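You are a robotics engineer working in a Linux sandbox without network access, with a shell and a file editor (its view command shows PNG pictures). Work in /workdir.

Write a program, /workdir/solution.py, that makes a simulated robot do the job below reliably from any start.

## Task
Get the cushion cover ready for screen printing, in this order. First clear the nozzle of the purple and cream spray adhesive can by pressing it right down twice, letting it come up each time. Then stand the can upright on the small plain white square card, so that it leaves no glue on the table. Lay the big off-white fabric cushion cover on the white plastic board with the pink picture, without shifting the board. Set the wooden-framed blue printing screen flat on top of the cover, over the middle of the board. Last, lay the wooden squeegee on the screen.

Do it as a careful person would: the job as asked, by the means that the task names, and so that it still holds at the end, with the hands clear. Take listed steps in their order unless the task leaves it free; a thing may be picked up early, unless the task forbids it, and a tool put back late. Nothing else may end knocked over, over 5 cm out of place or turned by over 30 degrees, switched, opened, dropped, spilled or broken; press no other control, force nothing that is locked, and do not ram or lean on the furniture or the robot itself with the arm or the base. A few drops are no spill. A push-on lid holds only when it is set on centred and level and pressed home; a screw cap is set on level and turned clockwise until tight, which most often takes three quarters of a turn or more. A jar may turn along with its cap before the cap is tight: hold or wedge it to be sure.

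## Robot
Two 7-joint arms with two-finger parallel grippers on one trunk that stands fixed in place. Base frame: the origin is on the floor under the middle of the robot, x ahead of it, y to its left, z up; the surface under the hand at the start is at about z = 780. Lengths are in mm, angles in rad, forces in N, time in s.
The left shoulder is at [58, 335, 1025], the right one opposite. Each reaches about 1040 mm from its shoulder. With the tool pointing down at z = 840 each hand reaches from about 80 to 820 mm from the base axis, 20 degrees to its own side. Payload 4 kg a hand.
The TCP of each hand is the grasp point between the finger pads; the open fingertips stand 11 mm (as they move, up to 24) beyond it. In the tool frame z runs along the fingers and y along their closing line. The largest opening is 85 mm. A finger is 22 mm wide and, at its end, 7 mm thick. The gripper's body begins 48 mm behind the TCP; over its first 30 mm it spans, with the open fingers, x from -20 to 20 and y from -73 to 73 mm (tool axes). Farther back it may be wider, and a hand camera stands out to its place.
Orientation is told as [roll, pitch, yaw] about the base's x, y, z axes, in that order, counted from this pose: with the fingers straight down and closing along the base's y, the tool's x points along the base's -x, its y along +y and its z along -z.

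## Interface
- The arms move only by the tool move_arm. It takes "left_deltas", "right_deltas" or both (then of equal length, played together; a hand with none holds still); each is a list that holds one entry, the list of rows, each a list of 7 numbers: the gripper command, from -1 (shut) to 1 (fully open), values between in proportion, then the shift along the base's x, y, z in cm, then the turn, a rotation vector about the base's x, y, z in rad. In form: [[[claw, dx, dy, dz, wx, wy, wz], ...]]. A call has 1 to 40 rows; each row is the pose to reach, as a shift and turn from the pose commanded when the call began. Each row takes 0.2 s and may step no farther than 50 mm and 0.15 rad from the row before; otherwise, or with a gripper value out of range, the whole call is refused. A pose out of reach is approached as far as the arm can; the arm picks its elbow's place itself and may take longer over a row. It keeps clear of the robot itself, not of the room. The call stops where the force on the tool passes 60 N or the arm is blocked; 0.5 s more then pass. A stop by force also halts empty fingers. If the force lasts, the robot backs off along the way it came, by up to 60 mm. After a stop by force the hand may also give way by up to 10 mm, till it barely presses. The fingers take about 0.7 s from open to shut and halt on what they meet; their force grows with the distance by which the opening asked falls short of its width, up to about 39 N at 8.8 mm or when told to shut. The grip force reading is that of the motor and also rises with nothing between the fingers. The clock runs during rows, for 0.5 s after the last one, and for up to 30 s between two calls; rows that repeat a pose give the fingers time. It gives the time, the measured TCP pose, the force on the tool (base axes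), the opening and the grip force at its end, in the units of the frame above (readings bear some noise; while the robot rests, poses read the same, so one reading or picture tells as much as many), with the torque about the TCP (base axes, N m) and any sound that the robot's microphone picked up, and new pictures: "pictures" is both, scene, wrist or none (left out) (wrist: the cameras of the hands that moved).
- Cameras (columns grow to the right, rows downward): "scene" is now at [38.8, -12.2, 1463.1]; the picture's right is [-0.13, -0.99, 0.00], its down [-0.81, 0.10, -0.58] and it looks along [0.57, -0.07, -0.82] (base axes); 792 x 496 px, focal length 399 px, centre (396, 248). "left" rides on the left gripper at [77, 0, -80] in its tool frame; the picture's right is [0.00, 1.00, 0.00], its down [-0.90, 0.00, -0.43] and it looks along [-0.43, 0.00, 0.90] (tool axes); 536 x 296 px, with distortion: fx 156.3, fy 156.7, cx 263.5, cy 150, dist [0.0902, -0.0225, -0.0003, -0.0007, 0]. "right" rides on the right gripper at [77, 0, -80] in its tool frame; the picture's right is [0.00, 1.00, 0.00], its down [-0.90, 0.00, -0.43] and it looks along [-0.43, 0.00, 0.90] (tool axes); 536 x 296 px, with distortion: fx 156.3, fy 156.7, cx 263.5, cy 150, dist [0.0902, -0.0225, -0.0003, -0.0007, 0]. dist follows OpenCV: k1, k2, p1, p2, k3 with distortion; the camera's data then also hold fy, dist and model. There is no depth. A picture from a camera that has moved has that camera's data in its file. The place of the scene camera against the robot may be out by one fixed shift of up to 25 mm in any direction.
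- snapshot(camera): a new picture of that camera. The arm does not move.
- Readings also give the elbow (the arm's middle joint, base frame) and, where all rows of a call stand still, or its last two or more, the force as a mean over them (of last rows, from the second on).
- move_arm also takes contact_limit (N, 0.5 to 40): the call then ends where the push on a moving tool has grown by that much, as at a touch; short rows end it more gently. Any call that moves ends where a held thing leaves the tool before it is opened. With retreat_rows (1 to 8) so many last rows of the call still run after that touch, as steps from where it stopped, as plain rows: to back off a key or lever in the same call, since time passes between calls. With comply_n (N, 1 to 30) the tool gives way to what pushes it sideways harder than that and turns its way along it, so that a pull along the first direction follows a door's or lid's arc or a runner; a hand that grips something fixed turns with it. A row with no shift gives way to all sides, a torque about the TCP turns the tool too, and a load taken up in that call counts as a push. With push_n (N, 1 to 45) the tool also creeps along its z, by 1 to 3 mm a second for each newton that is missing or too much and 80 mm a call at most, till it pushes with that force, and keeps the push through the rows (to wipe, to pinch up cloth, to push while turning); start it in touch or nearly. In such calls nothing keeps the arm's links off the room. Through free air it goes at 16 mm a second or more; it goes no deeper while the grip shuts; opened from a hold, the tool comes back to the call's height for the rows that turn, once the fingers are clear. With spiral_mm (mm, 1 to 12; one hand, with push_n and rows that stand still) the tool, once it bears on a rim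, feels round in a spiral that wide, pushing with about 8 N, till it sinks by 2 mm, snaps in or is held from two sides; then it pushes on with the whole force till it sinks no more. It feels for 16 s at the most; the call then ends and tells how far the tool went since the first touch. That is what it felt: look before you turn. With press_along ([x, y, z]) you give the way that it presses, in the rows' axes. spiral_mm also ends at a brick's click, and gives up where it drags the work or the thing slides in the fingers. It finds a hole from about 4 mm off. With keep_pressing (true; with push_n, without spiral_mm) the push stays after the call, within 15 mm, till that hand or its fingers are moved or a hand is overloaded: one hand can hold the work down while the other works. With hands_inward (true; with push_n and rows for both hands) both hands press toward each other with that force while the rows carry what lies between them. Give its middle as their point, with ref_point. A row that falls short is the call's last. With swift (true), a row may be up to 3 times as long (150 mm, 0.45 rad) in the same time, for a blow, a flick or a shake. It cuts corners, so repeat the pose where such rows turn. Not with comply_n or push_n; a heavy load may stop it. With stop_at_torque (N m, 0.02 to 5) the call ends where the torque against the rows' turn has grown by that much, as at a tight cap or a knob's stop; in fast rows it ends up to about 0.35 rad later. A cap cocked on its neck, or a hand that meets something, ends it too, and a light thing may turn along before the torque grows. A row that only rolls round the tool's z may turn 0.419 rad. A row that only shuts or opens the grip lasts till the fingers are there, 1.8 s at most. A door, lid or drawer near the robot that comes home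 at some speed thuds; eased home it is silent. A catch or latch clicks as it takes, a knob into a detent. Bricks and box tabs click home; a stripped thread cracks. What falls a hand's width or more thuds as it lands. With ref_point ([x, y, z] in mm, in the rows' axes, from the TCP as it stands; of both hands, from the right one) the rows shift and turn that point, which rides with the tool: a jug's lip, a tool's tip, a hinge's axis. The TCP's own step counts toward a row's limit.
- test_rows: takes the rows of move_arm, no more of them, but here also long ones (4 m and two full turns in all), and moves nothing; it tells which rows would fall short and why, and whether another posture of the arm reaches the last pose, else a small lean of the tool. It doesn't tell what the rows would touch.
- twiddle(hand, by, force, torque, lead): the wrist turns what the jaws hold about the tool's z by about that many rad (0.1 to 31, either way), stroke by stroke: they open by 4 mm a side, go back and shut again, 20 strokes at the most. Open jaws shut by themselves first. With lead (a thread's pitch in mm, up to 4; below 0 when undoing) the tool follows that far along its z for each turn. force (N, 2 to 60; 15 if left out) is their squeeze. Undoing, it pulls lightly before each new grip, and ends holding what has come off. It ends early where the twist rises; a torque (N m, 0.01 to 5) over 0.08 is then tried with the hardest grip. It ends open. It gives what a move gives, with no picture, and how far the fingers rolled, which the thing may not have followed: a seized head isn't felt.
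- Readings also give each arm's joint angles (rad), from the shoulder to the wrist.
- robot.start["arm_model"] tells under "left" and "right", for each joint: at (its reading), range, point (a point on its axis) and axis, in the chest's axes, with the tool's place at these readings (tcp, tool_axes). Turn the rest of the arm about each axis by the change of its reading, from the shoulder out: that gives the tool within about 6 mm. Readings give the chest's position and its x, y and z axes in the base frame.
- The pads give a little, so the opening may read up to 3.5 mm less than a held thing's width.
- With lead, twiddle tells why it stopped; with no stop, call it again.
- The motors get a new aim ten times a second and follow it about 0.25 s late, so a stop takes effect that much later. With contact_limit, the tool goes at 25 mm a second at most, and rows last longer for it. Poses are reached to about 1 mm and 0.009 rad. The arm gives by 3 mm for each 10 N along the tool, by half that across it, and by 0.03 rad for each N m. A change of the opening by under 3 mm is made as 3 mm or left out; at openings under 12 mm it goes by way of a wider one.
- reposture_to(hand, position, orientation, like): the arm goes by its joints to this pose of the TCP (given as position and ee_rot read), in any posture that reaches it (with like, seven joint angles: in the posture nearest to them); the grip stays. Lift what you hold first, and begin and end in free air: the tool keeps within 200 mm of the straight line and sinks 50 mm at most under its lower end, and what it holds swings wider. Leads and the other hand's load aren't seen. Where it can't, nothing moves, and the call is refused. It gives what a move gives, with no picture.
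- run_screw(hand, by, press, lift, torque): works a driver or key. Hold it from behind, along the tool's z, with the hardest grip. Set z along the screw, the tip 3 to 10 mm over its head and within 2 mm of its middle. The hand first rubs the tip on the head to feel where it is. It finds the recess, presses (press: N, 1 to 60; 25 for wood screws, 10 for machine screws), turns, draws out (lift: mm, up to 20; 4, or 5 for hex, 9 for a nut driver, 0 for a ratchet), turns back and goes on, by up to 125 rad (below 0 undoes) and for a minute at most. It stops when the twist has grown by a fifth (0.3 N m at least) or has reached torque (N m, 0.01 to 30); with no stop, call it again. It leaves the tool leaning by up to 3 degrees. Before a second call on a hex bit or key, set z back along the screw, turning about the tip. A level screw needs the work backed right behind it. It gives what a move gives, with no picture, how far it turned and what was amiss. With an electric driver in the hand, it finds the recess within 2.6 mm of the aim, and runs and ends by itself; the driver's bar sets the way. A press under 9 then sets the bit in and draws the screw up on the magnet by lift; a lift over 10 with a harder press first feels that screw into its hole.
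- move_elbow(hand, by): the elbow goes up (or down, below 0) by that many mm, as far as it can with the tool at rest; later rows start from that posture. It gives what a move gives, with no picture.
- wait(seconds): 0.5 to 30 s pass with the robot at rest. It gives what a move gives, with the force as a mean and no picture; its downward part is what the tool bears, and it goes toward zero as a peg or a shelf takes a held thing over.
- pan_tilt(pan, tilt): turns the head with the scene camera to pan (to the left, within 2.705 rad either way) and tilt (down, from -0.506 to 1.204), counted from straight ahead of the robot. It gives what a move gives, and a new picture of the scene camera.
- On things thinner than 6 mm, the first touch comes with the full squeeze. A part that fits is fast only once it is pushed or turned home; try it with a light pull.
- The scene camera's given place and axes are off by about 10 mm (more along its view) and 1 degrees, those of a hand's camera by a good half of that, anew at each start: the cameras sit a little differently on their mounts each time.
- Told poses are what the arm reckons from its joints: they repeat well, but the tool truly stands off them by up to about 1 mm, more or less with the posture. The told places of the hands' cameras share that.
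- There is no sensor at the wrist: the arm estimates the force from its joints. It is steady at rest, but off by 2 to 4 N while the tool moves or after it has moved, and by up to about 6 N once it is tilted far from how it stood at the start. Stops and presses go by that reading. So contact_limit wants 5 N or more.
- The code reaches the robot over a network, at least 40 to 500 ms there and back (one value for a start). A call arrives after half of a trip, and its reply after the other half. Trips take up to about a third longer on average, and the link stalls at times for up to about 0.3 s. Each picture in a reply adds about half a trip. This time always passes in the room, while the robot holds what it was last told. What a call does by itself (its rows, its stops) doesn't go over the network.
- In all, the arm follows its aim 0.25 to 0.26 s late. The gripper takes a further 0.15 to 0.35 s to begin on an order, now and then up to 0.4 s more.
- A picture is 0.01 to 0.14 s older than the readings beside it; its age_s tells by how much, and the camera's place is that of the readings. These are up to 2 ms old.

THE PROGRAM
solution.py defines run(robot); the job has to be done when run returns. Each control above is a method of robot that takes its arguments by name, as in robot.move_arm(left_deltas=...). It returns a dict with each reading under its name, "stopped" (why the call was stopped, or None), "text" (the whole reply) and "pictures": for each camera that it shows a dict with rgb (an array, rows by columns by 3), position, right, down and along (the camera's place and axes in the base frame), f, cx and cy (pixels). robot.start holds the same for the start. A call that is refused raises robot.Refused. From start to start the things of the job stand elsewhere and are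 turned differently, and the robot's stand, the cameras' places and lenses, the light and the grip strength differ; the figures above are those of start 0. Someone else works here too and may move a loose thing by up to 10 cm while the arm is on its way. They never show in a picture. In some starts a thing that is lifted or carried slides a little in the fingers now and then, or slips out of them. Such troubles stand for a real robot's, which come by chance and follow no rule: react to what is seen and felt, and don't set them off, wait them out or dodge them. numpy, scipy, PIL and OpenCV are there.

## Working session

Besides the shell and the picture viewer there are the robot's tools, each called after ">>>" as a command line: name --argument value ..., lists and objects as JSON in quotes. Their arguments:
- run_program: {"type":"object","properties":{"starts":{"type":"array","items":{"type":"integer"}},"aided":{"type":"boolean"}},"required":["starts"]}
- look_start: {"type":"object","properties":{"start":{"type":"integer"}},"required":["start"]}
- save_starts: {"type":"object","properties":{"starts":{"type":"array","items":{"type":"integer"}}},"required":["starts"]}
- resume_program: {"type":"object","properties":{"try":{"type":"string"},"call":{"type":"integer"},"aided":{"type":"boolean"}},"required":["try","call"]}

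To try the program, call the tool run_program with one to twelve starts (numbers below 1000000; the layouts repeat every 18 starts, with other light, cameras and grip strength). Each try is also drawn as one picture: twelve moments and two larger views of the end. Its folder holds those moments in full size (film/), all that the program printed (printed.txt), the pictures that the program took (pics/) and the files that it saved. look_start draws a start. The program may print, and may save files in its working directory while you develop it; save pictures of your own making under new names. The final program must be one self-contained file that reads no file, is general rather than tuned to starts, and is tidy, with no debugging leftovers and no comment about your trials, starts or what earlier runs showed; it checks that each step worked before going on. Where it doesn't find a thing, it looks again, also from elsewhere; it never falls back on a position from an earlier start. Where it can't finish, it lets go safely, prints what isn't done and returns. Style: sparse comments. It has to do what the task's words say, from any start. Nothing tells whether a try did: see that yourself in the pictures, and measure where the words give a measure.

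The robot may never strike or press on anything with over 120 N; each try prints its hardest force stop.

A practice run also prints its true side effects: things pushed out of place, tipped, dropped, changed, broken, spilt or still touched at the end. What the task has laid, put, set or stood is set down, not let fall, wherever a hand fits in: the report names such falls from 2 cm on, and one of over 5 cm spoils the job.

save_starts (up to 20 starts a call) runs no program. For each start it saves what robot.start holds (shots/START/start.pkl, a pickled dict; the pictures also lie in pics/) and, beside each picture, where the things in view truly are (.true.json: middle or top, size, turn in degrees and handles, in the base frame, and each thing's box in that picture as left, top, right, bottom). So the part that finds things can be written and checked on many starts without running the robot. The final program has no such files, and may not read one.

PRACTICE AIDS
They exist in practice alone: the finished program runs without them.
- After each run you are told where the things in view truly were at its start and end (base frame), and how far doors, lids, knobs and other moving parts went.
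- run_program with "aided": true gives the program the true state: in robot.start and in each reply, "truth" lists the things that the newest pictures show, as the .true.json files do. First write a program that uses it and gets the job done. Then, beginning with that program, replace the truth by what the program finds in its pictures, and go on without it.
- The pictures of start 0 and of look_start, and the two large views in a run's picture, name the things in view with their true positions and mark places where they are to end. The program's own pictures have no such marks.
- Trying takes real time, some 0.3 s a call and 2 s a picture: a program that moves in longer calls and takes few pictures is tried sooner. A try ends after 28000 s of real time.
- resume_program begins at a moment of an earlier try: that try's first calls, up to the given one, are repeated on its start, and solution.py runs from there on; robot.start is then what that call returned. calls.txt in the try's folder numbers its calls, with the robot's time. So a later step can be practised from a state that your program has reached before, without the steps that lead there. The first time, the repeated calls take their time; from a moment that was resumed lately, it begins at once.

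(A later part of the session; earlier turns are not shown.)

```bash
cd /workdir && cat src/d_view.py src/e_find.py src/f_eyes.py
```

```text
# ---------------------------------------------------------------- pictures

def ramp(x, low, high):
    return np.clip((x - low) / (high - low), 0, 1).astype(np.float32)


def grid(centre, half, pitch, z, yaw=0.0):
    """Points of a level patch; the first index runs along `yaw`."""
    u, v = (np.arange(-int(h / pitch), int(h / pitch) + 1) * pitch for h in np.broadcast_to(half, 2))
    return at(centre, z) + u[:, None, None] * way(yaw) + v[None, :, None] * way(yaw + np.pi / 2)


def outline(centre, yaw, size):
    """The four corners of a rectangle, counterclockwise."""
    return np.array([at(centre) + i * size[0] / 2 * way(yaw) + j * size[1] / 2 * way(yaw + np.pi / 2)
                     for i, j in ((1, 1), (-1, 1), (-1, -1), (1, -1))])


def distance_to(points, p):
    """From a point to the hull of some points, seen from above; below 0 inside it."""
    hull = cv2.convexHull(np.asarray(points, np.float32)[:, :2].copy())
    return -cv2.pointPolygonTest(hull, (float(p[0]), float(p[1])), True)


def apart(a, b):
    """The gap between the hulls of two sets of points; below 0 where they overlap."""
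    return distance_to((np.asarray(a)[:, None] - np.asarray(b)).reshape(-1, 3), (0, 0))


class Lens:
    """What is learnt about a camera: how it sits on its mount and how it shows white."""

    def __init__(self, name):
        self.name, self.error, self.white = name, np.zeros(6), None


class View:
    def __init__(self, lens, picture, robot):
        self.lens, self.rgb = lens, np.asarray(picture["rgb"], np.float32)
        self.told = np.array(picture["position"], float), np.array([picture[k] for k in ("right", "down", "along")]).T
        self.K = np.array([[picture["f"], 0, picture["cx"]], [0, picture.get("fy", picture["f"]), picture["cy"]], [0, 0, 1]])
        self.dist = np.array(picture.get("dist", np.zeros(5)), float)
        self.robot, self.layers = robot, {}
        self.mask()

    def pose(self, error=None):
        error = self.lens.error if error is None else error
        return self.told[0] + self.told[1] @ error[:3], self.told[1] @ rotation(error[3:] / 1000)

    def rays(self, pixels):
        flat = cv2.undistortPoints(np.asarray(pixels, float).reshape(-1, 1, 2), self.K, self.dist)[:, 0]
        return np.column_stack([flat, np.ones(len(flat))])

    def land(self, rays, z=TABLE, error=None):
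        origin, axes = self.pose(error)
        d = rays @ axes.T
        return origin + d * (z - origin[2]) / d[:, 2:]

    def project(self, points):
        origin, axes = self.pose()
        c = ((points - origin) @ axes).astype(np.float32)
        x, y = (c[..., k] / np.maximum(c[..., 2], 1) for k in (0, 1))
        r2 = x * x + y * y
        bend = 1 + np.minimum(r2, 3.6) * (self.dist[0] + self.dist[1] * np.minimum(r2, 3.6))
        return np.stack([self.K[0, 0] * x * bend + self.K[0, 2], self.K[1, 1] * y * bend + self.K[1, 2]], -1)

    def mask(self, balls=()):
        """Marks the pixels that show the robot or these spheres as of no use."""
        balls = np.vstack([self.robot + [0, 0, 0, 12 if self.lens.name == "scene" else 3], np.reshape(balls, (-1, 4))])
        (h, w), (origin, axes) = self.rgb.shape[:2], self.pose()
        rays = self.rays(np.mgrid[2:w:4, 2:h:4].T)
        rays = rays / np.linalg.norm(rays, axis=1, keepdims=True) @ axes.T
        far = np.linalg.norm(balls[:, :3] - origin, axis=1)
        seen = (far > balls[:, 3] + 30) | (np.arange(len(balls)) >= len(self.robot))
        depth = rays @ (balls[seen, :3] - origin).T
        hit = ((depth > 0) & (far[seen] ** 2 - depth ** 2 < balls[seen, 3] ** 2)).any(1)
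        hit = cv2.dilate(hit.reshape(h // 4, w // 4).astype(np.float32), np.ones((3, 3)))
        self.free = 1 - cv2.resize(hit, (w, h), interpolation=cv2.INTER_NEAREST)
        if self.lens.name != "scene":
            self.free[-22:] = 0

    def sample(self, image, points):
        """The image's values at the points, and a weight that tells how well each is seen."""
        pixels = np.clip(self.project(points), -9999, 9999).astype(np.float32)
        flat = pixels.reshape(-1, pixels.shape[-2], 2)
        values = cv2.remap(image, flat, None, cv2.INTER_LINEAR, borderMode=cv2.BORDER_REPLICATE)
        weight = cv2.remap(self.free, flat, None, cv2.INTER_LINEAR)
        origin, axes = self.pose()
        sharp = np.minimum(self.K[0, 0] / np.maximum((points - origin) @ axes[:, 2], 1), 1.0)
        shape = points.shape[:-1]
        return values.reshape(shape + image.shape[2:]), (weight.reshape(shape) > 0.99) * sharp.astype(np.float32) ** 2


def pattern(view, plane):
    """The fine detail that a view shows on a plane, and where it sees that plane."""
    image, weight = view.sample(view.rgb, plane)
    return cv2.GaussianBlur(image, (0, 0), 0.9) - cv2.GaussianBlur(image, (0, 0), 3.5), weight > 0.015


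def bare_table(views, plane):
    """From 0 to 1: how well the views agree that each point of the plane is bare table."""
    def mean(x):
        return cv2.GaussianBlur(x.sum(2), (0, 0), 3)

    total = count = 0
    for (a, seen_a), (b, seen_b) in itertools.combinations([pattern(view, plane) for view in views], 2):
        total = total + mean(a * b) / np.sqrt((mean(a * a) + 10) * (mean(b * b) + 10)) * (seen_a & seen_b)
        count = count + (seen_a & seen_b)
    return np.where(count > 0, ramp(total / np.maximum(count, 1), 0.3, 0.55), 0.6)


def likeness(a, points_a, b, points_b):
    """Correlation of what two views show at these points."""
    (u, seen_u), (v, seen_v) = a.sample(a.rgb, points_a), b.sample(b.rgb, points_b)
    seen = (seen_u > 0) & (seen_v > 0)
    if seen.sum() < 50:
        return 0.0
    u, v = u[seen] - u[seen].mean(0), v[seen] - v[seen].mean(0)
    return float((u * v).sum() / (norm(u) * norm(v) + 1e-6))


def calibrate(views):
    """Finds the cameras' mounting errors from the table's pattern, which all views must show alike."""
    lenses = list(dict.fromkeys(view.lens for view in views))
    spread = np.concatenate([[15, 15, 20, 15, 15, 15] if lens.name == "scene" else [6, 6, 7, 9, 9, 9] for lens in lenses])
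    for pitch, search in ((5.0, 14), (3.0, 5), (2.5, 3)):
        plane = grid((680, 0), (520, 900), pitch, TABLE)
        maps = [pattern(view, plane) for view in views]
        pairs = []
        for a, b in itertools.combinations(range(len(views)), 2):
            found = np.array(list(matches(maps[a], maps[b], search)))
            if len(found):
                ends = (plane[0, 0] + np.column_stack([found[:, k:k + 2] * pitch, 0 * found[:, 0]]) for k in (0, 2))
                pairs.append([(views[k], views[k].rays(views[k].project(p))) for k, p in zip((a, b), ends)])

        def misfit(x):
            errors = dict(zip(lenses, x.reshape(-1, 6)))
            spots = [[view.land(rays, TABLE, errors[view.lens])[:, :2] for view, rays in pair] for pair in pairs]
            return np.concatenate([(a - b).ravel() / (pitch / 3) for a, b in spots] + [x / spread])

        x = np.concatenate([lens.error for lens in lenses])
        for loss in ("soft_l1", "cauchy"):
            x = least_squares(misfit, x, loss=loss, x_scale=spread, max_nfev=20).x
        for lens, error in zip(lenses, x.reshape(-1, 6)):
            lens.error = error
    return int((np.abs(misfit(x)) < 2).sum() // 2)


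def matches(a, b, search, half=13):
    """Yields row and column in a, then in b, of the patches that two maps share."""
    wide = half + search
    both = cv2.erode((a[1] & b[1]).astype(np.uint8), np.ones((2 * half + 1,) * 2))
    for i in range(wide, both.shape[0] - wide, 2 * half):
        for j in range(wide, both.shape[1] - wide, 2 * half):
            if both[i, j]:
                patch = a[0][i - half:i + half + 1, j - half:j + half + 1]
                fit = cv2.matchTemplate(b[0][i - wide:i + wide + 1, j - wide:j + wide + 1], patch, cv2.TM_CCOEFF_NORMED)
                r, c = np.unravel_index(fit.argmax(), fit.shape)
                if fit[r, c] > 0.55 and 0 < r < 2 * search and 0 < c < 2 * search:
                    bends = [2 * fit[r, c] - fit[r - k, c - m] - fit[r + k, c + m] for k, m in ((1, 0), (0, 1), (1, 1), (1, -1))]
                    if min(bends) > 0.04:
                        yield (i, j, i + r - search + (fit[r + 1, c] - fit[r - 1, c]) / (2 * bends[0]),
                               j + c - search + (fit[r, c + 1] - fit[r, c - 1]) / (2 * bends[1]))

# ---------------------------------------------------------------- finding things

Thing = namedtuple("Thing", "centre yaw")
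Patch = namedtuple("Patch", "colour size height inside around side", defaults=(0.0,))

COLOURS = {
    "white": lambda r, g, b, low, high: ramp(low, 0.55, 0.75) * ramp(high - low, 0.24, 0.14),
    "pink": lambda r, g, b, low, high: ramp(r - g, 0.05, 0.15) * ramp(b - g, 0.0, 0.06) * ramp(r, 0.6, 0.75),
    "paper": lambda r, g, b, low, high: ramp(r, 0.6, 0.78) * ramp(b, 0.55, 0.72),
    "blue": lambda r, g, b, low, high: ramp(b - r, 0.0, 0.35),
    "wood": lambda r, g, b, low, high: ramp(r - b, 0.15, 0.3) * ramp(g - b, 0.08, 0.17),
    "orange": lambda r, g, b, low, high: ramp(r - g, 0.14, 0.4) * ramp(g - b, 0.08, 0.17),
    "purple": lambda r, g, b, low, high: ramp((np.minimum(r, b) - g) / (high + 0.05), 0.0, 0.14) * ramp(high, 0.7, 0.55),
    "cream": lambda r, g, b, low, high: ramp(low, 0.35, 0.58) * ramp(high - low, 0.35, 0.25),
}

# Each flat thing: the least match that counts, and patches of colour. The first patch gives the edges.
LOOKS = {
    "board": (0.5, [Patch("paper", SIZE["board"], 2, 1, -0.6), Patch("pink", (200, 180), 2, 0.6, 0)]),
    "cover": (0.45, [Patch("white", SIZE["cover"], 2, 1, -0.5)]),
    "card": (0.5, [Patch("white", SIZE["card"], 1, 1, -1)]),
    "screen": (0.35, [Patch("blue", (275, 193), 2, 1, -0.5), Patch("wood", (340, 260), 12, 0, 0.3)]),
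    "squeegee": (0.3, [Patch("orange", (180, 22), 8, 1, -0.6, -35), Patch("wood", (180, 64), 20, 1, -0.2, 10)]),
}
SYMMETRY = {"board": np.pi, "cover": np.pi, "card": np.pi / 2, "screen": np.pi, "squeegee": 2 * np.pi}


def balance(views):
    """Takes the brightest broad area on the table as each camera's white."""
    for lens in {view.lens for view in views}:
        colours = []
        for view in views:
            if view.lens is lens:
                image, weight = view.sample(view.rgb, grid((650, 0), (450, 750), 10, TABLE))
                colours.append(image[weight > 0])
        colours = np.vstack(colours)
        lens.white = np.median(colours[colours.min(1) >= np.percentile(colours.min(1), 85)], axis=0)


def layer(view, colour):
    if colour not in view.layers:
        image = view.rgb / view.lens.white
        view.layers[colour] = COLOURS[colour](*np.moveaxis(image, 2, 0), image.min(2), image.max(2))
    return view.layers[colour]


def evidence(views, colour, points, bulge=0.0):
    """From -1 (not this colour) over 0 (unseen) to 1, for each point, or `bulge` nearer to each camera."""
    seen = []
    for view in views:
        toward = (view.pose()[0] - points) * [1, 1, 0]
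        seen.append(view.sample(layer(view, colour), points + bulge * toward / (np.linalg.norm(toward, axis=-1, keepdims=True) + 1)))
    return sum((2 * value - 1) * weight for value, weight in seen) / (sum(weight for _, weight in seen) + 1e-6)


def inside(points, thing, size, margin=0.0):
    d = points - thing.centre
    return ((np.abs(d @ way(thing.yaw)) < size[0] / 2 + margin)
            & (np.abs(d @ way(thing.yaw + np.pi / 2)) < size[1] / 2 + margin))


def search(views, name, centre, half, taken=(), lift=0.0):
    """The best match of a flat thing's colours, and its score. `taken` lists rectangles that it is not in."""
    patches, pitch = LOOKS[name][1], max(4.0, max(SIZE[name]) / 55)
    reach = norm(SIZE[name]) / 2 + 30
    plane, window = grid(centre, np.add(half, reach), pitch, 0), grid((0, 0), reach, pitch, 0)
    maps = [evidence(views, patch.colour, plane + (TABLE + lift + patch.height) * UP) for patch in patches]
    for thing, size in taken:
        maps[0][inside(plane, thing, size)] = -0.5
    best = (-1.0, None)
    for yaw in np.arange(0, SYMMETRY[name], np.pi / 36):
        total = 0
        for patch, image in zip(patches, maps):
            spot = Thing(patch.side * way(yaw + np.pi / 2), yaw)
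            core = inside(window, spot, patch.size, -3)
            rim = inside(window, spot, patch.size, 22) & ~inside(window, spot, patch.size, 3)
            kernel = (patch.inside * core / core.sum() + patch.around * rim / rim.sum()).astype(np.float32)
            total = total + cv2.matchTemplate(image, kernel, cv2.TM_CCORR)
        i, j = np.unravel_index(total.argmax(), total.shape)
        score = total[i, j] / sum(abs(patch.inside) + abs(patch.around) for patch in patches)
        if score > best[0]:
            best = (float(score), Thing(plane[i + len(window) // 2, j + len(window) // 2], yaw))
    return best


def edge_points(views, colour, a, b, z, reach):
    """Where the colour ends, near the line from a to b with the colour on its left: points and weights."""
    along = unit(b - a)
    out, count = cross(along, UP), max(2, int(norm(b - a) / 22))
    offsets = np.arange(-reach - 4, reach + 5.0)
    stations = at(a, z) + np.outer((np.arange(count * 5) + 0.5) / (count * 5), b - a)
    points, weights = np.zeros((0, 3)), np.zeros(0)
    for view in views:
        value, weight = (x.reshape(count, 5, -1) for x in view.sample(layer(view, colour), stations[:, None] + offsets[:, None] * out))
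        profile = ndimage.gaussian_filter1d(value.mean(1), 1.0)
        fall = profile[:, :-8] - profile[:, 8:]
        near = np.clip(fall - 0.7 * fall.max(1, keepdims=True), 0, None) * (np.abs(np.arange(fall.shape[1]) - fall.argmax(1)[:, None]) < 6)
        offset = near @ offsets[4:-4] / (near.sum(1) + 1e-9)
        weight = weight.min((1, 2)) * fall.max(1) ** 2
        good = (fall.max(1) > 0.3) & (weight > 0)
        points = np.vstack([points, (stations[2::5] - z * UP + offset[:, None] * out)[good]])
        weights = np.concatenate([weights, weight[good]])
    return points, weights


def sharpen(views, name, thing, lift=0.0, near=None):
    """Fits a flat thing's rectangle to the edges that the pictures show, or to those near a point."""
    patch = LOOKS[name][1][0]
    for reach in (16, 7) if near is None else (30, 14, 7):
        corners = outline(thing.centre + patch.side * way(thing.yaw + np.pi / 2), thing.yaw, patch.size)
        rows = []
        for a, b in zip(corners, np.roll(corners, -1, 0)):
            out = cross(unit(b - a), UP)
            for p, weight in zip(*edge_points(views, patch.colour, a, b, TABLE + lift + patch.height, reach)):
                if near is None or norm(p - near) < 150:
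                    rows.append([out[0], out[1], cross(p - thing.centre, out)[2] / 100, (p - a) @ out, weight])
        if len(rows) < 6:
            break
        rows = np.array(rows)
        x = np.zeros(3)
        for scale in (reach, reach / 2, 2.5, 2.5):
            weight = rows[:, 4] / rows[:, 4].mean() / (1 + ((rows[:, :3] @ x - rows[:, 3]) / scale) ** 2)
            x = np.linalg.solve(rows[:, :3].T * weight @ rows[:, :3] + 0.02 * np.eye(3), rows[:, :3].T * weight @ rows[:, 3])
        thing = Thing(thing.centre + at(x), thing.yaw + x[2] / 100)
    return thing


def can_balls(centre):
    return ball_line(at(centre, TABLE + 20), at(centre, NOZZLE_TOP - 28), 8, CAN_RADIUS + 5)


def search_can(views, centre, half):
    """The place of the standing can by its purple foot and cream body, and the score."""
    plane = grid(centre, half, 5.0, TABLE)
    foot = sum(evidence(views, "purple", plane + z * UP, 30) for z in (12, 30, 48)) / 3
    label = sum(evidence(views, "cream", plane + z * UP, 30) for z in (85, 110, 135, 160)) / 4
    total = cv2.GaussianBlur(0.6 * foot + 0.4 * label, (0, 0), 2.0)
    i, j = np.unravel_index(total.argmax(), total.shape)
    return float(total[i, j]), Thing(at(plane[i, j]), 0.0)


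def sharpen_can(views, thing):
    """Fits the can's axis to its outline in the pictures."""
    centre = thing.centre
    for reach in (22, 8):
        offsets, heights = np.arange(-reach - 6, reach + 6.1, 0.5), np.arange(12, 180, 3.0)
        shifts = grid((0, 0), reach, 0.5, 0)
        total = np.zeros(shifts.shape[:2])
        for view in views:
            sight = at(centre - view.pose()[0])
            for side in (-1, 1):
                out = way(heading(sight) + side * np.arccos(-CAN_RADIUS / max(norm(sight), CAN_RADIUS)))
                points = at(centre, TABLE) + heights[:, None, None] * UP + (CAN_RADIUS + offsets[:, None]) * out
                colour, weight = view.sample(view.rgb / view.lens.white, points)
                colour = ndimage.uniform_filter1d(colour, 5, axis=0)
                step = np.minimum(np.linalg.norm(colour[:, 8:] - colour[:, :-8], axis=2), 0.45)
                profile = (step * np.sqrt(weight.min(1, keepdims=True))).sum(0)
                total += np.interp(shifts @ out, offsets[4:-4], profile)
        total -= 0.002 * total.max() * np.linalg.norm(shifts, axis=2)
        centre = centre + shifts[np.unravel_index(total.argmax(), total.shape)]
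    return Thing(centre, 0.0)


def can_skin(centre, facing, foot):
    """Points on the side of the can's upper part that is turned against `facing`."""
    heights = np.arange(150, 236, 1.5)
    radii = np.interp(heights, (183, 200, 213, 219, 236), (CAN_RADIUS, 25, 14, 6, 6))
    around = np.array([way(facing + np.pi + a) for a in np.linspace(-0.7, 0.7, 15)])
    return at(centre, foot) + heights[:, None, None] * UP + radii[:, None, None] * around

class Eyes:
    """Keeps track of where the things are."""

    WHOLE_TABLE = ((680, 0), (480, 850))
    LOOKOUTS = (((520, 330, 1100), -1.3, 0.2), ((700, 230, 1200), 0.0, 0.45), ((480, 560, 1150), 0.9, 0.3))

    def __init__(self, arms):
        self.arms = arms
        self.lenses = {name: Lens(name) for name in ("scene", *HANDS)}
        self.things, self.views = {}, []
        self.plane = grid((650, 0), (600, 1150), 5, TABLE)
        self.bare = None

    def __getitem__(self, name):
        return self.things[name]

    def view(self, camera):
        return View(self.lenses[camera], self.arms.robot.snapshot(camera=camera)["pictures"][camera], self.arms.whole())

    def look(self):
        self.views = [self.view(camera) for camera in self.lenses]

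    def newest(self, camera):
        return [view for view in self.views if view.lens.name == camera][-1]

    def look_from(self, lookout):
        (x, y, z), twist, lean = lookout
        for hand in sorted(HANDS, key=lambda hand: -abs(self.arms.pose(hand)[0][1])):
            self.arms.travel(hand, np.array([x, y * SIDE[hand], z], float), tool(twist * SIDE[hand], lean))
        views = [self.view(hand) for hand in HANDS]
        self.arms.rest()
        return views

    def survey(self):
        pictures = self.arms.robot.start["pictures"]
        views = [View(self.lenses[hand], pictures[hand], self.arms.whole()) for hand in HANDS if hand in pictures]
        self.arms.now = self.arms.robot.pan_tilt(pan=0.0, tilt=0.9)
        for lookout in self.LOOKOUTS:
            views += self.look_from(lookout)
            self.look()
            if calibrate(views + self.views) > 250:
                break
        else:
            raise Stuck("the cameras do not agree on the table")
        views += self.views
        for view in views:
            view.mask()
        balance(views)
        self.bare = bare_table(views, self.plane)
        for name in ("can", "board", "cover", "card", "screen", "squeegee"):
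            self.find(name)
        for name in SIZE:
            self.bare[inside(self.plane, self[name], SIZE[name], 25)] = 1.0

    def lift(self, name, centre):
        """How far above the table a thing lies at this place."""
        under = {"screen": ("board", "cover"), "squeegee": ("board", "cover", "screen")}.get(name, ())
        return sum(2.5 for other in under if other in self.things and inside(centre, self[other], SIZE[other]))

    def spot(self, name):
        """Seeks a thing in the newest pictures, first near where it was; None if they do not show it."""
        old = self.things.get(name)
        for view in self.views:
            view.mask(can_balls(self["can"].centre) if name != "can" and "can" in self.things else ())
        for centre, half in ([(old.centre, 150)] if old else []) + [self.WHOLE_TABLE]:
            thing = self.spot_can(centre, half) if name == "can" else self.spot_flat(name, centre, half)
            if thing:
                self.things[name] = thing
                self.arms.obstacles = can_balls(self["can"].centre)
                return thing
        return None

    def spot_can(self, centre, half):
        score, thing = search_can(self.views, centre, half)
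        return sharpen_can(self.views, thing) if score > 0.42 else None

    def spot_flat(self, name, centre, half):
        others = {"cover": ("board",), "card": ("board", "cover")}.get(name, ())
        taken = [(self[other], SIZE[other]) for other in others if other in self.things and not (name == "cover" and name in self.things)]
        score, thing = search(self.views, name, centre, half, taken, self.lift(name, at(centre)))
        if score < LOOKS[name][0]:
            return None
        thing = sharpen(self.views, name, thing, self.lift(name, thing.centre))
        yaw = self.things.get(name, thing).yaw
        return Thing(thing.centre, yaw + wrap(thing.yaw - yaw, SYMMETRY[name]))

    def find(self, name):
        """Like spot, but looks again with the arms away, and then from elsewhere."""
        if self.spot(name):
            return self[name]
        self.arms.rest()
        self.look()
        for lookout in self.LOOKOUTS + (None,):
            if self.spot(name):
                return self[name]
            if lookout:
                self.views = self.look_from(lookout) + [self.view(camera) for camera in self.lenses]
        raise Stuck(f"the {name} is not to be seen")

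    def still(self, name, within=12.0):
        """Looks whether a thing still lies where it was."""
        old = self[name]
        self.look()
        new = self.spot(name)
        if new is None:
            self.find(name)
            return False
        return norm(new.centre - old.centre) < within and abs(new.yaw - old.yaw) < 0.08

    def clutter(self, thing, size):
        """The share of a rectangle that is not known to be bare table."""
        cells = np.rint((grid(thing.centre, np.divide(size, 2), 15, TABLE, thing.yaw) - self.plane[0, 0])[..., :2] / 5).astype(int)
        if (cells < 0).any() or (cells >= self.bare.shape).any():
            return 1.0
        return 1 - float(self.bare[cells[..., 0], cells[..., 1]].mean())
```

```bash
cd /workdir && cat src/g_can.py src/h_flat.py
```

```text
# ---------------------------------------------------------------- the can

CAN_GRIP, CAN_CARRY = TABLE + 140, 28.0
STANDOFF = 110.0


def beside(centre, facing, z, back=0.0, lean=1.35):
    """A pose from the side: the TCP `back` short of a vertical axis."""
    return at(centre, z) - back * way(facing), tool(facing, lean)


def facings(hand, centre):
    """Ways to come at a point, each with a cost."""
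    return [(heading(centre - SHOULDER[hand]) + turn, 0.6 * abs(turn)) for turn in np.arange(-6, 7) * 0.3]


def press_poses(centre, facing):
    return [beside(centre, facing, CAN_GRIP + 20, STANDOFF)] + [
        beside(centre, facing, NOZZLE_TOP + z, back, np.pi / 2) for z, back in ((60, STANDOFF), (60, 6), (28, 6))]


def plan_press(can):
    plans = [(cost + effort(hand, press_poses(can, facing), 0, resting(OTHER[hand]), 900)[0], hand, facing)
             for hand in HANDS for facing, cost in facings(hand, can)]
    if min(plans)[0] == np.inf:
        raise Stuck("the nozzle is out of reach")
    return min(plans)[1:]


def clear_nozzle(arms, eyes):
    presses = 0
    for _ in range(6):
        hand, facing = plan_press(eyes["can"].centre)
        arms.rest(OTHER[hand])
        arms.travel(hand, *press_poses(eyes["can"].centre, facing)[0])
        if not eyes.still("can"):
            continue
        can = eyes["can"].centre
        standoff, back, above, ready = press_poses(can, facing)
        arms.must({hand: [(*back, 0.0), above, ready]}, hold=2)
        eyes.look()
        if not eyes.spot("can") or norm(eyes["can"].centre - can) < 12:
            for limit in (17, 17, 24, 24):
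                arms.move({hand: (at(ready[0], NOZZLE_TOP - 18), ready[1])}, step=4, contact_limit=limit)
                heard, touched = arms.heard(), abs(arms.pose(hand)[0][2] - NOZZLE_TOP - 10) < 8
                arms.must({hand: ready}, hold=2)
                presses += "click" in heard + arms.heard()
                if presses == 2 or not touched:
                    break
        arms.must({hand: [above, (*back, OPEN), standoff]})
        if presses == 2:
            return
    raise Stuck("the nozzle did not click twice")


def stand_places(eyes):
    """Places on the card with costs: central, but out of the cover's way."""
    card, sweep = eyes["card"], cover_sweep(eyes)
    offsets = [np.zeros(3)] + [r * way(k * np.pi / 6) for r in (15, 28, 42) for k in range(12)]
    return [(offset, (norm(offset) / 30) ** 2 + max(0.0, 110 - distance_to(sweep, card.centre + offset)) / 12)
            for offset in offsets]


def carry_poses(can, facing, place, end_facing):
    between = [beside(can + s * (place - can), facing + s * (end_facing - facing), CAN_GRIP + CAN_CARRY)
               for s in (0.25, 0.5, 0.75)]
    return [beside(can, facing, CAN_GRIP + 20, STANDOFF), beside(can, facing, CAN_GRIP), *between,
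            beside(place, end_facing, CAN_GRIP), beside(place, end_facing, CAN_GRIP + 30, STANDOFF)]


def plan_stand(arms, eyes):
    can, card, places, plans = eyes["can"].centre, eyes["card"].centre, stand_places(eyes), []
    for hand in HANDS:
        other, away = resting(OTHER[hand]), 0.3 * (norm(arms.pose(hand)[0] - at(can, CAN_GRIP)) > 200)

        def rate(facing, offset, end_facing, part=slice(None)):
            return effort(hand, carry_poses(can, facing, card + offset, end_facing)[part], 65, other, 925)[0]

        offset, cost = min(places, key=lambda p: p[1] + max(0.0, norm(at(card + p[0] - SHOULDER[hand])) - 925) / 10)
        starts = sorted((c + rate(f, offset, f, slice(2)), f, c) for f, c in facings(hand, can))[:3]
        ends = sorted((c + rate(f, offset, f, slice(-2, None)), f, c) for f, c in facings(hand, card + offset))[:4]
        plans += [(away + cost + c0 + c1 + rate(f0, offset, f1), hand, f0, tuple(offset), f1)
                  for _, f0, c0 in starts for _, f1, c1 in ends]
    if min(plans)[0] == np.inf:
        raise Stuck("no hand reaches both the can and the card")
    return min(plans)[1:]


def can_on_card(eyes):
    return bool(inside(eyes["can"].centre, eyes["card"], SIZE["card"], -CAN_RADIUS - 18))


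def carry_can(arms, eyes, hand, offset, end_facing):
    """Lifts the gripped can and takes it over the card by stages; ends early if it slides in the fingers."""
    def skin(drop):
        p, R = arms.pose(hand)
        return can_skin(p, heading(R[:, 2]), p[2] - grip_height - drop)

    grip_height = arms.pose(hand)[0][2] - TABLE
    gripped, gripped_skin = eyes.view(hand), skin(0)
    here, facing = at(arms.aim[hand][0]), heading(arms.aim[hand][1][:, 2])
    for _ in range(20):
        moved = arms.move({hand: beside(here, facing, CAN_GRIP + CAN_CARRY)}, step=15, turn=0.08, hold=1)
        eyes.look()
        match, drop = max((likeness(gripped, gripped_skin, eyes.newest(hand), skin(d)), d) for d in range(0, 50, 2))
        foot = arms.pose(hand)[0][2] - grip_height - drop
        if not moved or match < 0.45 or foot < TABLE + 10 or abs(arms.width(hand) - 2 * CAN_RADIUS) > 5:
            return
        eyes.things["can"] = Thing(here, 0.0)
        eyes.spot("card")
        left = eyes["card"].centre + offset - here
        if norm(left) < 6:
            return
        free = distance_to(outline(*eyes["card"], SIZE["card"]), here) - CAN_RADIUS - 10
        share = min(1.0, max(free, 40.0) / norm(left))
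        here, facing = here + share * left, facing + share * wrap(end_facing - facing)


def stand_can(arms, eyes):
    for _ in range(8):
        hand, facing, offset, end_facing = plan_stand(arms, eyes)
        arms.rest(OTHER[hand])
        arms.travel(hand, *beside(eyes["can"].centre, facing, CAN_GRIP + 20, STANDOFF))
        if not eyes.still("can"):
            continue
        if arms.move({hand: beside(eyes["can"].centre, facing, CAN_GRIP)}, step=25, hold=1):
            arms.grip(hand, 0.0)
            if abs(arms.width(hand) - 2 * CAN_RADIUS) < 5:
                carry_can(arms, eyes, hand, np.array(offset), end_facing)
                arms.lower(hand, CAN_GRIP - 3)
        p, R = arms.pose(hand)
        arms.grip(hand, OPEN)
        arms.must({hand: beside(p, heading(R[:, 2]), CAN_GRIP + 30, STANDOFF)}, step=25)
        eyes.look()
        eyes.find("can")
        eyes.find("card")
        if can_on_card(eyes):
            return
    raise Stuck("the can does not stand on the card")

# ---------------------------------------------------------------- the screen and the squeegee

Hold = namedtuple("Hold", "jaw width tip carry places")
Grasp = namedtuple("Grasp", "hand point twist lean")

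# The opening to come with, the width held, the fingertips' height, the height carried,
# and the places to hold: point and direction in the thing's own axes, and the torque to be borne.
HOLDS = {
    "screen": Hold(54.0, BAR - 1, 1.5, 38.0, [((0, 135), 0.0, 0), ((0, -135), 0.0, 0),
                                              ((175, 0), np.pi / 2, 8), ((-175, 0), np.pi / 2, 8)]),
    "squeegee": Hold(OPEN, 69.0, 10.5, 38.0, [((0, 10), 0.0, 0)]),
}
HOVER = 115.0


def grasp_pose(name, grasp, thing, lift):
    hold, R = HOLDS[name], tool(thing.yaw + grasp.twist, grasp.lean)
    pad = at(thing.centre + rz(thing.yaw) @ at(grasp.point),
             TABLE + lift + hold.tip + 10 * np.cos(grasp.lean) + 11 * abs(np.sin(grasp.lean)))
    return pad - (tip_length(hold.width) - 10) * R[:, 2], R


def between(a, b, s):
    return Thing(a.centre + s * (b.centre - a.centre), a.yaw + s * (b.yaw - a.yaw))


def fingers_free(eyes, name, grasp, thing):
    """Whether the open fingers come down beside the other raised thing."""
    other = "screen" if name == "squeegee" else "squeegee"
    p, R = grasp_pose(name, grasp, thing, 0)
    tips = np.array([p + 12 * R[:, 2] + s * (HOLDS[name].jaw / 2 + 5) * R[:, 1] for s in (-1, 1)])
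    hits = inside(tips, eyes[other], SIZE[other], 12)
    if other == "screen":
        hits &= ~inside(tips, eyes[other], SIZE[other], -BAR - 12)
    return not hits.any()


def path_cost(eyes, name, start, goal):
    """A cost for what the carried thing would pass over or brush on its way."""
    posts = np.array([at(eyes["can"].centre, CAN_RADIUS)] + [at(SHOULDER[hand], 55) for hand in HANDS])
    cost = 0.0
    for s in np.linspace(0.1, 1, 10):
        corners = outline(*between(start, goal, s), SIZE[name])
        room = min(distance_to(corners, post) - post[2] for post in posts)
        cost = max(cost, np.inf if room < 8 else max(0.0, 35 - room) / 10)
        if name == "screen" and apart(corners, outline(*eyes["squeegee"], SIZE["squeegee"])) <= 0:
            cost = max(cost, 4.0)
    return cost


def plan_move(arms, eyes, name, goals, banned):
    """The cheapest grasp, and goal out of (thing, cost), with which one hand can move a flat thing."""
    hold, start, best = HOLDS[name], eyes[name], (np.inf, None, None)
    goals = [(goal, cost + path_cost(eyes, name, start, goal)) for goal, cost in goals]
    obstacles = {hand: np.vstack([arms.obstacles, resting(OTHER[hand])]) for hand in HANDS}

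    def rate(grasp, *stages):
        return effort(grasp.hand, [grasp_pose(name, grasp, *stage) for stage in stages], hold.jaw, obstacles[grasp.hand], 930)[0]

    options = []
    for hand, (point, twist, cost), flip, lean in itertools.product(HANDS, hold.places, (0, np.pi), np.arange(-5, 6) * 0.2):
        grasp = Grasp(hand, point, twist + flip, float(lean))
        if grasp not in banned and fingers_free(eyes, name, grasp, start):
            cost, first = cost + 1.5 * abs(lean), rate(grasp, (start, HOVER), (start, 0))
            options += [(cost + extra + first, cost + extra, grasp, goal) for goal, extra in goals if first + extra < np.inf]
    for bound, cost, grasp, goal in sorted(options, key=lambda option: option[0]):
        if bound >= best[0]:
            break
        if cost + rate(grasp, (goal, 0)) < best[0]:
            stages = [(between(start, goal, s), hold.carry) for s in np.linspace(0, 1, 7)]
            cost += rate(grasp, (start, HOVER), (start, 0), *stages, (goal, 0), (goal, HOVER))
            if cost < best[0] and turns_smoothly(grasp.hand, [grasp_pose(name, grasp, *stage) for stage in stages]):
                best = (cost, grasp, goal)
    if best[1] is None:
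        raise Stuck(f"no hand can take the {name} where it has to go")
    return best[1:]


def droop(arms, eyes, hand, thing, gripped, pose):
    """How far the held screen has tipped since the view `gripped`, taken at `pose`; large if it is lost."""
    (p0, R0), (p1, R1), now = pose, arms.pose(hand), eyes.view(hand)
    points = grid(thing.centre, (150, 110), 4, TABLE + 2, thing.yaw) - p0
    axis = cross(UP, R0[:, 1] * np.sign(R0[:, 1] @ (thing.centre - at(p0))))
    match, angle = max((likeness(gripped, p0 + points, now, p1 + points @ (R1 @ R0.T @ rotation(a * axis)).T), a)
                       for a in np.arange(0, 0.2, 0.01))
    return angle if match > 0.4 else 1.0


def carry_flat(arms, eyes, name, grasp, goal):
    """Carries the gripped thing by stages; ends early if it slips or sags."""
    hand, hold, start = grasp.hand, HOLDS[name], eyes[name]
    gripped, pose = eyes.view(hand), arms.pose(hand)
    length = max(norm(goal.centre - start.centre), 250 * abs(goal.yaw - start.yaw))
    steps = np.linspace(0, 1, int(length / 20) + 2)
    for part in [steps[:1]] + np.array_split(steps[1:], int(length / 130) + 1):
        poses = [grasp_pose(name, grasp, between(start, goal, s), hold.carry) for s in part]
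        moved = arms.move({hand: poses}, step=8 if part[0] == 0 else 45, hold=1)
        if not moved or abs(arms.width(hand) - hold.width) > 5:
            return
        if name == "screen" and droop(arms, eyes, hand, start, gripped, pose) > 0.085:
            return


def move_flat(arms, eyes, name, goals, done):
    """Takes a flat thing to one of goals() until done() holds."""
    hold, banned = HOLDS[name], set()
    for _ in range(8):
        grasp, goal = plan_move(arms, eyes, name, goals(), banned)
        hand = grasp.hand
        arms.rest(OTHER[hand])
        arms.travel(hand, *grasp_pose(name, grasp, eyes[name], HOVER))
        if not eyes.still(name):
            continue
        start, lift = eyes[name], eyes.lift(name, eyes[name].centre)
        stages = [(start, 0)] + [(between(start, goal, s), hold.carry) for s in np.linspace(0, 1, 7)] + [(goal, 0)]
        if not arms.reachable(arms.path({hand: [grasp_pose(name, grasp, *stage) for stage in stages]})):
            banned.add(grasp)
            continue
        arms.must({hand: (*grasp_pose(name, grasp, start, lift + 35), hold.jaw)}, step=25, hold=1)
        if arms.lower(hand, grasp_pose(name, grasp, start, lift)[0][2]):
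            arms.grip(hand, 0.0)
            if abs(arms.width(hand) - hold.width) < 5:
                carry_flat(arms, eyes, name, grasp, goal)
                here = grasp_pose(name, grasp, Thing(np.zeros(3), goal.yaw), 0)[0]
                if arms.width(hand) > 5:
                    arms.lower(hand, here[2] + eyes.lift(name, at(arms.pose(hand)[0] - here)))
            arms.grip(hand, hold.jaw)
        arms.shift(hand, HOVER * UP, step=25)
        eyes.look()
        eyes.find(name)
        if done():
            return
    raise Stuck(f"the {name} did not get to its place")


def in_the_way(eyes, name, thing):
    """How far a thing reaches into the room that is needed to lay the cover, or to pick up the squeegee for that."""
    corners = outline(*thing, SIZE[name])
    depth = 60 - apart(corners, cover_sweep(eyes))
    if name == "screen" and in_the_way(eyes, "squeegee", eyes["squeegee"]) > 0:
        depth = max(depth, 28 - apart(corners, outline(*eyes["squeegee"], SIZE["squeegee"])))
    return depth


def parking_places(eyes, name):
    """Free places on the table for a thing that is in the way, with costs."""
    start, places = eyes[name], []
    other, turns = ("screen", (0, 0.8, -0.8, 1.57, -1.57)) if name == "squeegee" else ("squeegee", (0,))
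    for distance, k, turn in itertools.product(range(30, 480, 25), range(24), turns):
        thing = Thing(start.centre + distance * way(k * np.pi / 12), start.yaw + turn)
        corners = outline(*thing, SIZE[name])
        if in_the_way(eyes, name, thing) < -12 and min(apart(corners, outline(*eyes[n], SIZE[n])) for n in ("card", other)) > 38:
            cost = distance / 100 + 0.4 * abs(turn) + 25 * eyes.clutter(thing, np.add(SIZE[name], 20))
            cost += max(0.0, 150 - distance_to(corners, eyes["can"].centre)) / 25
            if name == "squeegee":
                cost += max(0.0, 220 - apart(corners, [eyes["screen"].centre, eyes["board"].centre])) / 60
                cost += max(0.0, min(norm(at(thing.centre - s)) for s in SHOULDER.values()) - 670) / 40
            places.append((thing, cost))
    return sorted(places, key=lambda place: place[1])[:40]


def make_room(arms, eyes):
    for name in ("screen", "squeegee"):
        if in_the_way(eyes, name, eyes[name]) > 0:
            move_flat(arms, eyes, name, lambda: parking_places(eyes, name), lambda: in_the_way(eyes, name, eyes[name]) <= 0)


def turns_to(start, target, centre, weight):
    """Goals at a centre in every orientation, those along the target's long side the cheapest."""
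    turns = [wrap(target.yaw + k * np.pi / 12 - start.yaw) for k in range(24)]
    return [(Thing(centre, start.yaw + turn), 0.3 * abs(turn) + weight * abs(np.sin(start.yaw + turn - target.yaw)))
            for turn in turns]


def screen_on_board(eyes):
    return norm(eyes["screen"].centre - eyes["board"].centre) < 12


def set_screen(arms, eyes):
    move_flat(arms, eyes, "screen", lambda: turns_to(eyes["screen"], eyes["board"], eyes["board"].centre, 5),
              lambda: screen_on_board(eyes))


def squeegee_on_screen(eyes):
    return bool(inside(outline(*eyes["squeegee"], SIZE["squeegee"]), eyes["screen"], SIZE["screen"], -BAR).all())


def lay_squeegee(arms, eyes):
    move_flat(arms, eyes, "squeegee", lambda: turns_to(eyes["squeegee"], eyes["screen"], eyes["screen"].centre, 0),
              lambda: squeegee_on_screen(eyes))
```

```bash
cd /workdir && cat src/i_cover.py src/j_run.py dev/dbg.py; cat mk.sh mkd.sh
```

```text
# ---------------------------------------------------------------- the cover

# A pinch has one finger on the cloth at `point`, the other `jaw` farther `out`, beyond the edge.
Pinch = namedtuple("Pinch", "hand point out jaw twist lean")
DRAG_HEIGHT, PINCH_DEPTH = 45.0, 45.0


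def leading_edge(eyes):
    """The outward normal of the cover's edge that faces the board, and the cover's depth and width from there."""
    cover = eyes["cover"]
    k = max(range(4), key=lambda k: way(cover.yaw + k * np.pi / 2) @ (eyes["board"].centre - cover.centre))
    return way(cover.yaw + k * np.pi / 2), SIZE["cover"][k % 2], SIZE["cover"][1 - k % 2]


def cover_shift(eyes):
    """The shift that lays the cover over the whole board, with no more sideways travel than that needs."""
    lead, _, width = leading_edge(eyes)
    side, shift = cross(UP, lead), eyes["board"].centre - eyes["cover"].centre
    slack = np.clip((width - np.ptp(outline(*eyes["board"], SIZE["board"]) @ side)) / 2 - 8, 0, 22)
    return shift - np.clip(shift @ side, -slack, slack) * side


def cover_sweep(eyes):
    corners = outline(*eyes["cover"], SIZE["cover"])
    return np.vstack([corners, corners + cover_shift(eyes)])


def cover_on_board(eyes):
    return norm(eyes["cover"].centre - eyes["board"].centre) < 45


def pinch_places(eyes, end):
    """Places at and near one end of the leading edge: point, outward direction, opening and cost."""
    cover, (lead, depth, width) = eyes["cover"], leading_edge(eyes)
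    side = end * cross(UP, lead)
    for inset, slant in [(0, 1)] + list(itertools.product((70, 110, 150, 190), (0, 1, -1))):
        edge = depth / 2 * lead + (width / 2 - inset) * side
        if slant >= 0 and inset in (0, 150) or inset == 70 and slant == 0:
            local = sharpen(eyes.views, "cover", cover, near=cover.centre + edge)
        turn = rz(local.yaw - cover.yaw)
        edge, out = local.centre + turn @ edge, turn @ unit(lead + slant * side)
        for beyond, extra in ((24, 0), (14, 0.3), (6, 1), (14, 6)):
            finger = edge + (beyond + 4) * out + np.outer((-11, 11), cross(UP, out))
            if extra == 6 or not inside(finger, eyes["board"], SIZE["board"], 5).any():
                yield edge - PINCH_DEPTH * out, out, PINCH_DEPTH + beyond, extra + inset / 35 + 0.3 * (inset > 0) * abs(slant)
                break


def tip_pose(point, R, height, jaw=0.0):
    """The pose with the fingertips' lowest corner that high over a point."""
    tip = at(point, TABLE + height + 11 * abs(R[2, 0]) + (jaw / 2 + 7) * abs(R[2, 1]))
    return tip - tip_length(jaw) * R[:, 2], R


def pinch_pose(pinch, jaw, height):
    return tip_pose(pinch.point + jaw / 2 * pinch.out, tool(pinch.twist, pinch.lean), height, jaw)


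def drag_pose(pinch, swing, course, s, height=DRAG_HEIGHT):
    """A fraction s along the course, the hand swinging over from its lean at the pinch."""
    first = pinch.lean * cross(way(pinch.twist), UP)
    return tip_pose(pinch.point + course(s), rotation(first + s * (swing - first)) @ tool(pinch.twist), height)


def courses(eyes):
    """Ways for the cover, with costs; the sideways part comes early, so that the cloth trails straight."""
    lead, shift = leading_edge(eyes)[0], cover_shift(eyes)
    side = cross(UP, lead)
    for (less, cost), (within, extra) in itertools.product(((0, 0), (14, 2.5)), ((0.55, 0), (0.25, 1), (1.0, 1.5))):
        across = shift @ side - np.clip(shift @ side, -less, less)

        def course(s, across=across, within=within):
            return s * (shift @ lead) * lead + min(1.0, s / within) * across * side

        corners = outline(*eyes["cover"], SIZE["cover"])
        room = min(distance_to(corners + course(s), eyes["can"].centre) for s in np.linspace(0, 1, 21)) - CAN_RADIUS
        yield course, cost + extra + max(0.0, 15 - room) / 2


def pinches(arms, hand, places):
    """The better ways for a hand to pinch at these places, with costs."""
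    found = []
    for point, out, jaw, cost in places:
        options = [Pinch(hand, point, out, jaw, heading(out) + flip, lean)
                   for flip in (-np.pi / 2, np.pi / 2) for lean in np.arange(-6, 7) * 0.18]
        rated = [(cost + 1.5 * abs(p.lean), effort(hand, [pinch_pose(p, jaw, z) for z in (HOVER, 2)], jaw, arms.obstacles)[0], p)
                 for p in options]
        found += sorted((r for r in rated if r[1] < np.inf), key=lambda r: r[0] + r[1])[:3]
    return sorted(found, key=lambda r: r[0] + r[1])[:12]


def drags(arms, options, course):
    """For each pinch, the better swings of the hand: cost, pinch, swing and the arm's spheres along the course."""
    swings = [np.zeros(3)] + [lean * way(k * np.pi / 6) for lean in np.arange(1, 8) * 0.17 for k in range(12)]
    found = []
    for cost, _, pinch in options:
        ends = [(1.5 * norm(swing) + effort(pinch.hand, [drag_pose(pinch, swing, course, 1, 8)], 30, arms.obstacles)[0], k)
                for k, swing in enumerate(swings)]
        for end, k in sorted(ends)[:14]:
            if end < np.inf:
                poses = [pinch_pose(pinch, pinch.jaw, HOVER), pinch_pose(pinch, pinch.jaw, 2)]
                poses += [drag_pose(pinch, swings[k], course, s) for s in np.linspace(0, 1, 7)[1:]]
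                poses += [drag_pose(pinch, swings[k], course, 1, z) for z in (8, 80)]
                worst, bodies = effort(pinch.hand, poses, 30, arms.obstacles)
                if worst < np.inf and turns_smoothly(pinch.hand, poses):
                    found.append((cost + 1.5 * norm(swings[k]) + worst, pinch, swings[k], bodies))
    return found


def plan_drag(arms, eyes):
    """A pinch and a swing for each hand, and the course."""
    places = {end: list(pinch_places(eyes, end)) for end in (1, -1)}
    options = {(hand, end): pinches(arms, hand, places[end]) for hand in HANDS for end in places}
    best = (np.inf, None, None)
    for course, cost in sorted(courses(eyes), key=lambda c: c[1]):
        for end in places:
            mine = [options[hand, end * SIDE[hand]] for hand in HANDS]
            if not all(mine) or cost + sum(o[0][0] + o[0][1] for o in mine) >= best[0]:
                continue
            pairs = sorted(itertools.product(*(drags(arms, o, course) for o in mine)), key=lambda p: p[0][0] + p[1][0])
            for left, right in pairs[:1500]:
                total = cost + left[0] + right[0]
                if total >= best[0]:
                    break
                room = min(gap(a, b) for a, b in zip(left[3][::-1], right[3][::-1]))
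                total += max(0.0, 45 - room) / 10
                if room > 18 and total < best[0]:
                    best = (total, {"left": left[1:3], "right": right[1:3]}, course)
    if best[1] is None:
        raise Stuck("the hands cannot draw the cover to the board")
    return best[1:]


def pinch_up(arms, plan):
    """Shuts both hands on the cloth, each with its inner finger staying where it is; True if both hold it."""
    todo = {hand: pinch for hand, (pinch, _) in plan.items()}
    for attempt in range(2):
        arms.must({hand: (*pinch_pose(p, p.jaw, 30), p.jaw) for hand, p in todo.items()}, step=30, hold=1)
        arms.must({hand: pinch_pose(p, p.jaw, 5) for hand, p in todo.items()}, step=15, hold=1)
        shares = [1] * 3 + list(np.linspace(1, 0, 7)[1:]) + [0] * 2
        arms.play({hand: [(*pinch_pose(p, s * p.jaw, 3.5), s * p.jaw) for s in shares] for hand, p in todo.items()},
                  push_n=5 + 3 * attempt, press_along=[0, 0, -1])
        todo = {hand: p for hand, p in todo.items() if not holds_cloth(arms, hand)}
        if not todo:
            return True
        arms.must({hand: pinch_pose(p, 0, 30) for hand, p in todo.items()}, step=15)
    return False


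def holds_cloth(arms, hand):
    return arms.width(hand) > 0.6


def draw_cover(arms, plan, course):
    """Draws the pinched cover along its course; tells what share of it was made."""
    def poses(shares, heights):
        return {hand: [drag_pose(*plan[hand], course, s, z) for s in shares for z in heights] for hand in plan}

    made, steps = 0.0, np.linspace(0, 1, int(norm(course(1)) / 24) + 2)[1:]
    if arms.move(poses([0], [DRAG_HEIGHT]), step=15):
        for part in np.array_split(steps, len(steps) // 6 + 1):
            if not all(holds_cloth(arms, hand) for hand in plan) or not arms.move(poses(part, [DRAG_HEIGHT])):
                break
            made = part[-1]
    return made


def drop_cover(arms, plan):
    """Lowers the held edge, lets go and brushes the corners flat."""
    tips = {hand: arms.pose(hand)[0] + tip_length(0) * arms.pose(hand)[1][:, 2] for hand in plan}
    axes = {hand: arms.pose(hand)[1] for hand in plan}
    arms.move({hand: tip_pose(tips[hand], axes[hand], 9, 20) for hand in plan}, step=13, hold=1)
    brush = {hand: tips[hand] + 35 * plan[hand][0].out * (axes[hand][2, 2] < -0.92) for hand in plan}
    arms.move({hand: [(None, None, 30.0)] * 3 + [tip_pose(brush[hand], axes[hand], z, 20) for z in (14, 80)] for hand in plan}, step=25)


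def lay_cover(arms, eyes):
    for _ in range(6):
        make_room(arms, eyes)
        arms.rest()
        eyes.look()
        eyes.find("cover")
        plan, course = plan_drag(arms, eyes)
        for hand in sorted(HANDS, key=lambda hand: -plan[hand][0].point[0]):
            arms.travel(hand, *pinch_pose(plan[hand][0], plan[hand][0].jaw, HOVER))
        board = eyes["board"]
        if not eyes.still("cover", 10):
            continue
        if apart(outline(*board, SIZE["board"]), outline(*eyes["cover"], SIZE["cover"])) > 0 and eyes.spot("board"):
            if norm(eyes["board"].centre - board.centre) > 12:
                continue
        made = draw_cover(arms, plan, course) if pinch_up(arms, plan) else 0.0
        drop_cover(arms, plan)
        arms.move({hand: [drag_pose(*plan[hand], course, s * made, 90) for s in (1, 0.75, 0.5, 0.25)] for hand in plan})
        eyes.things["cover"] = Thing(eyes["cover"].centre + course(made), eyes["cover"].yaw)
        arms.rest()
        eyes.look()
        eyes.find("cover")
        if cover_on_board(eyes):
            return
    raise Stuck("the cover does not lie on the board")

# ---------------------------------------------------------------- the job

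STEPS = (("clear the nozzle", clear_nozzle), ("stand the can on the card", stand_can),
         ("lay the cover on the board", lay_cover), ("set the screen on the cover", set_screen),
         ("lay the squeegee on the screen", lay_squeegee))


def let_go(arms):
    """Sets down whatever is held and takes the hands away."""
    for hand in HANDS:
        if arms.jaw[hand] == 0 and arms.width(hand) > 0.6:
            arms.lower(hand, arms.pose(hand)[0][2] - 50)
            arms.grip(hand, min(OPEN, arms.width(hand) + 25))
            arms.shift(hand, 40 * UP - 90 * arms.pose(hand)[1][:, 2], step=25)
    arms.rest()


def run(robot):
    arms, done = Arms(robot), 0
    eyes = Eyes(arms)
    try:
        eyes.survey()
        for _, step in STEPS:
            step(arms, eyes)
            done += 1
    except (Stuck, robot.Refused) as trouble:
        print(f"Stopped: {trouble}. Not done: {'; '.join(name for name, _ in STEPS[done:])}.")
    try:
        let_go(arms)
    except (Stuck, robot.Refused) as trouble:
        print(f"The hands could not be taken away: {trouble}.")


# ---- development trace
import functools, time, pickle
np.set_printoptions(precision=0, suppress=True, linewidth=200)
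_A = []
_log = open('trace.txt', 'w')
def _say(*x):
    print('%.0f' % _A[0].now['time_s'] if _A else '', *x, file=_log, flush=True)
def _f(x):
    if isinstance(x, Thing): return '(%.0f,%.0f,%.0f)' % (x.centre[0], x.centre[1], np.degrees(x.yaw))
    if isinstance(x, np.ndarray): return str(x) if x.size <= 3 else '.'
    if isinstance(x, (float, np.floating)): return '%.2f' % x
    if isinstance(x, dict): return '{' + ' '.join(k[0] + ':' + _f(v) for k, v in x.items()) + '}'
    if isinstance(x, (tuple, list)): return '(' + ' '.join(map(_f, x)) + ')' if len(x) < 8 else '[%d]' % len(x)
    if isinstance(x, (str, int, bool, np.bool_, type(None))): return str(x)
    return ''
def _wrap(owner, name, args=True):
    fn = owner[name] if isinstance(owner, dict) else getattr(owner, name)
    @functools.wraps(fn)
    def w(*a, **k):
        t = time.process_time()
        try: r = fn(*a, **k)
        except Exception as e:
            _say(name, 'RAISED', repr(e)[:150]); raise
        t = time.process_time() - t
        _say(name, ' '.join(filter(None, map(_f, a))) if args else '', '->', _f(r), '%.0fs' % t if t > 2 else '')
        return r
    owner.__setitem__(name, w) if isinstance(owner, dict) else setattr(owner, name, w)
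for _n in ('calibrate', 'search', 'search_can', 'plan_press', 'plan_stand', 'plan_move', 'droop', 'plan_drag', 'pinch_up', 'draw_cover', 'can_drop'):
    if _n in globals(): _wrap(globals(), _n, False)
for _o, _n in ((Eyes, 'spot'), (Arms, 'lower'), (Arms, 'reachable')): _wrap(_o, _n, _n != 'reachable')
_init, _play, _swing = Arms.__init__, Arms.play, Arms.swing
def _state(s, hands):
    return ' '.join('%s%s F%s w%.1f el%.0f' % (h[0], s.pose(h)[0], s.force(h), s.width(h), s.now[h + '_elbow'][2]) for h in hands)
def _i(s, r): _init(s, r); _A.append(s)
def _p(s, rows, **o):
    r = _play(s, rows, **o)
    _say('  play', len(next(iter(rows.values()))), _state(s, rows), 'err', *['%.0f' % norm(s.pose(h)[0] - v[-1][0]) for h, v in rows.items()], '' if r else 'STOP ' + str(s.now['stopped'] or 'short')[:70], s.heard(), 'g%.0f' % max(s.now[h + '_finger_force'] for h in rows))
    return r
def _s(s, h, p, R, q):
    try: _swing(s, h, p, R, q)
    except Exception as e: _say('  swing RAISED', h, p, repr(e)[:150]); raise
    _say('  swing', _state(s, [h]), 'dq%.2f' % np.abs(s.joints(h) - q).max(), s.heard())
Arms.__init__, Arms.play, Arms.swing = _i, _p, _s
#!/bin/bash
cat "$@" > /workdir/solution.py
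#!/bin/bash
cd /workdir; cat src/[a-j]_*.py dev/dbg.py "$@" > solution.py; python -m py_compile solution.py && wc -l solution.py
```

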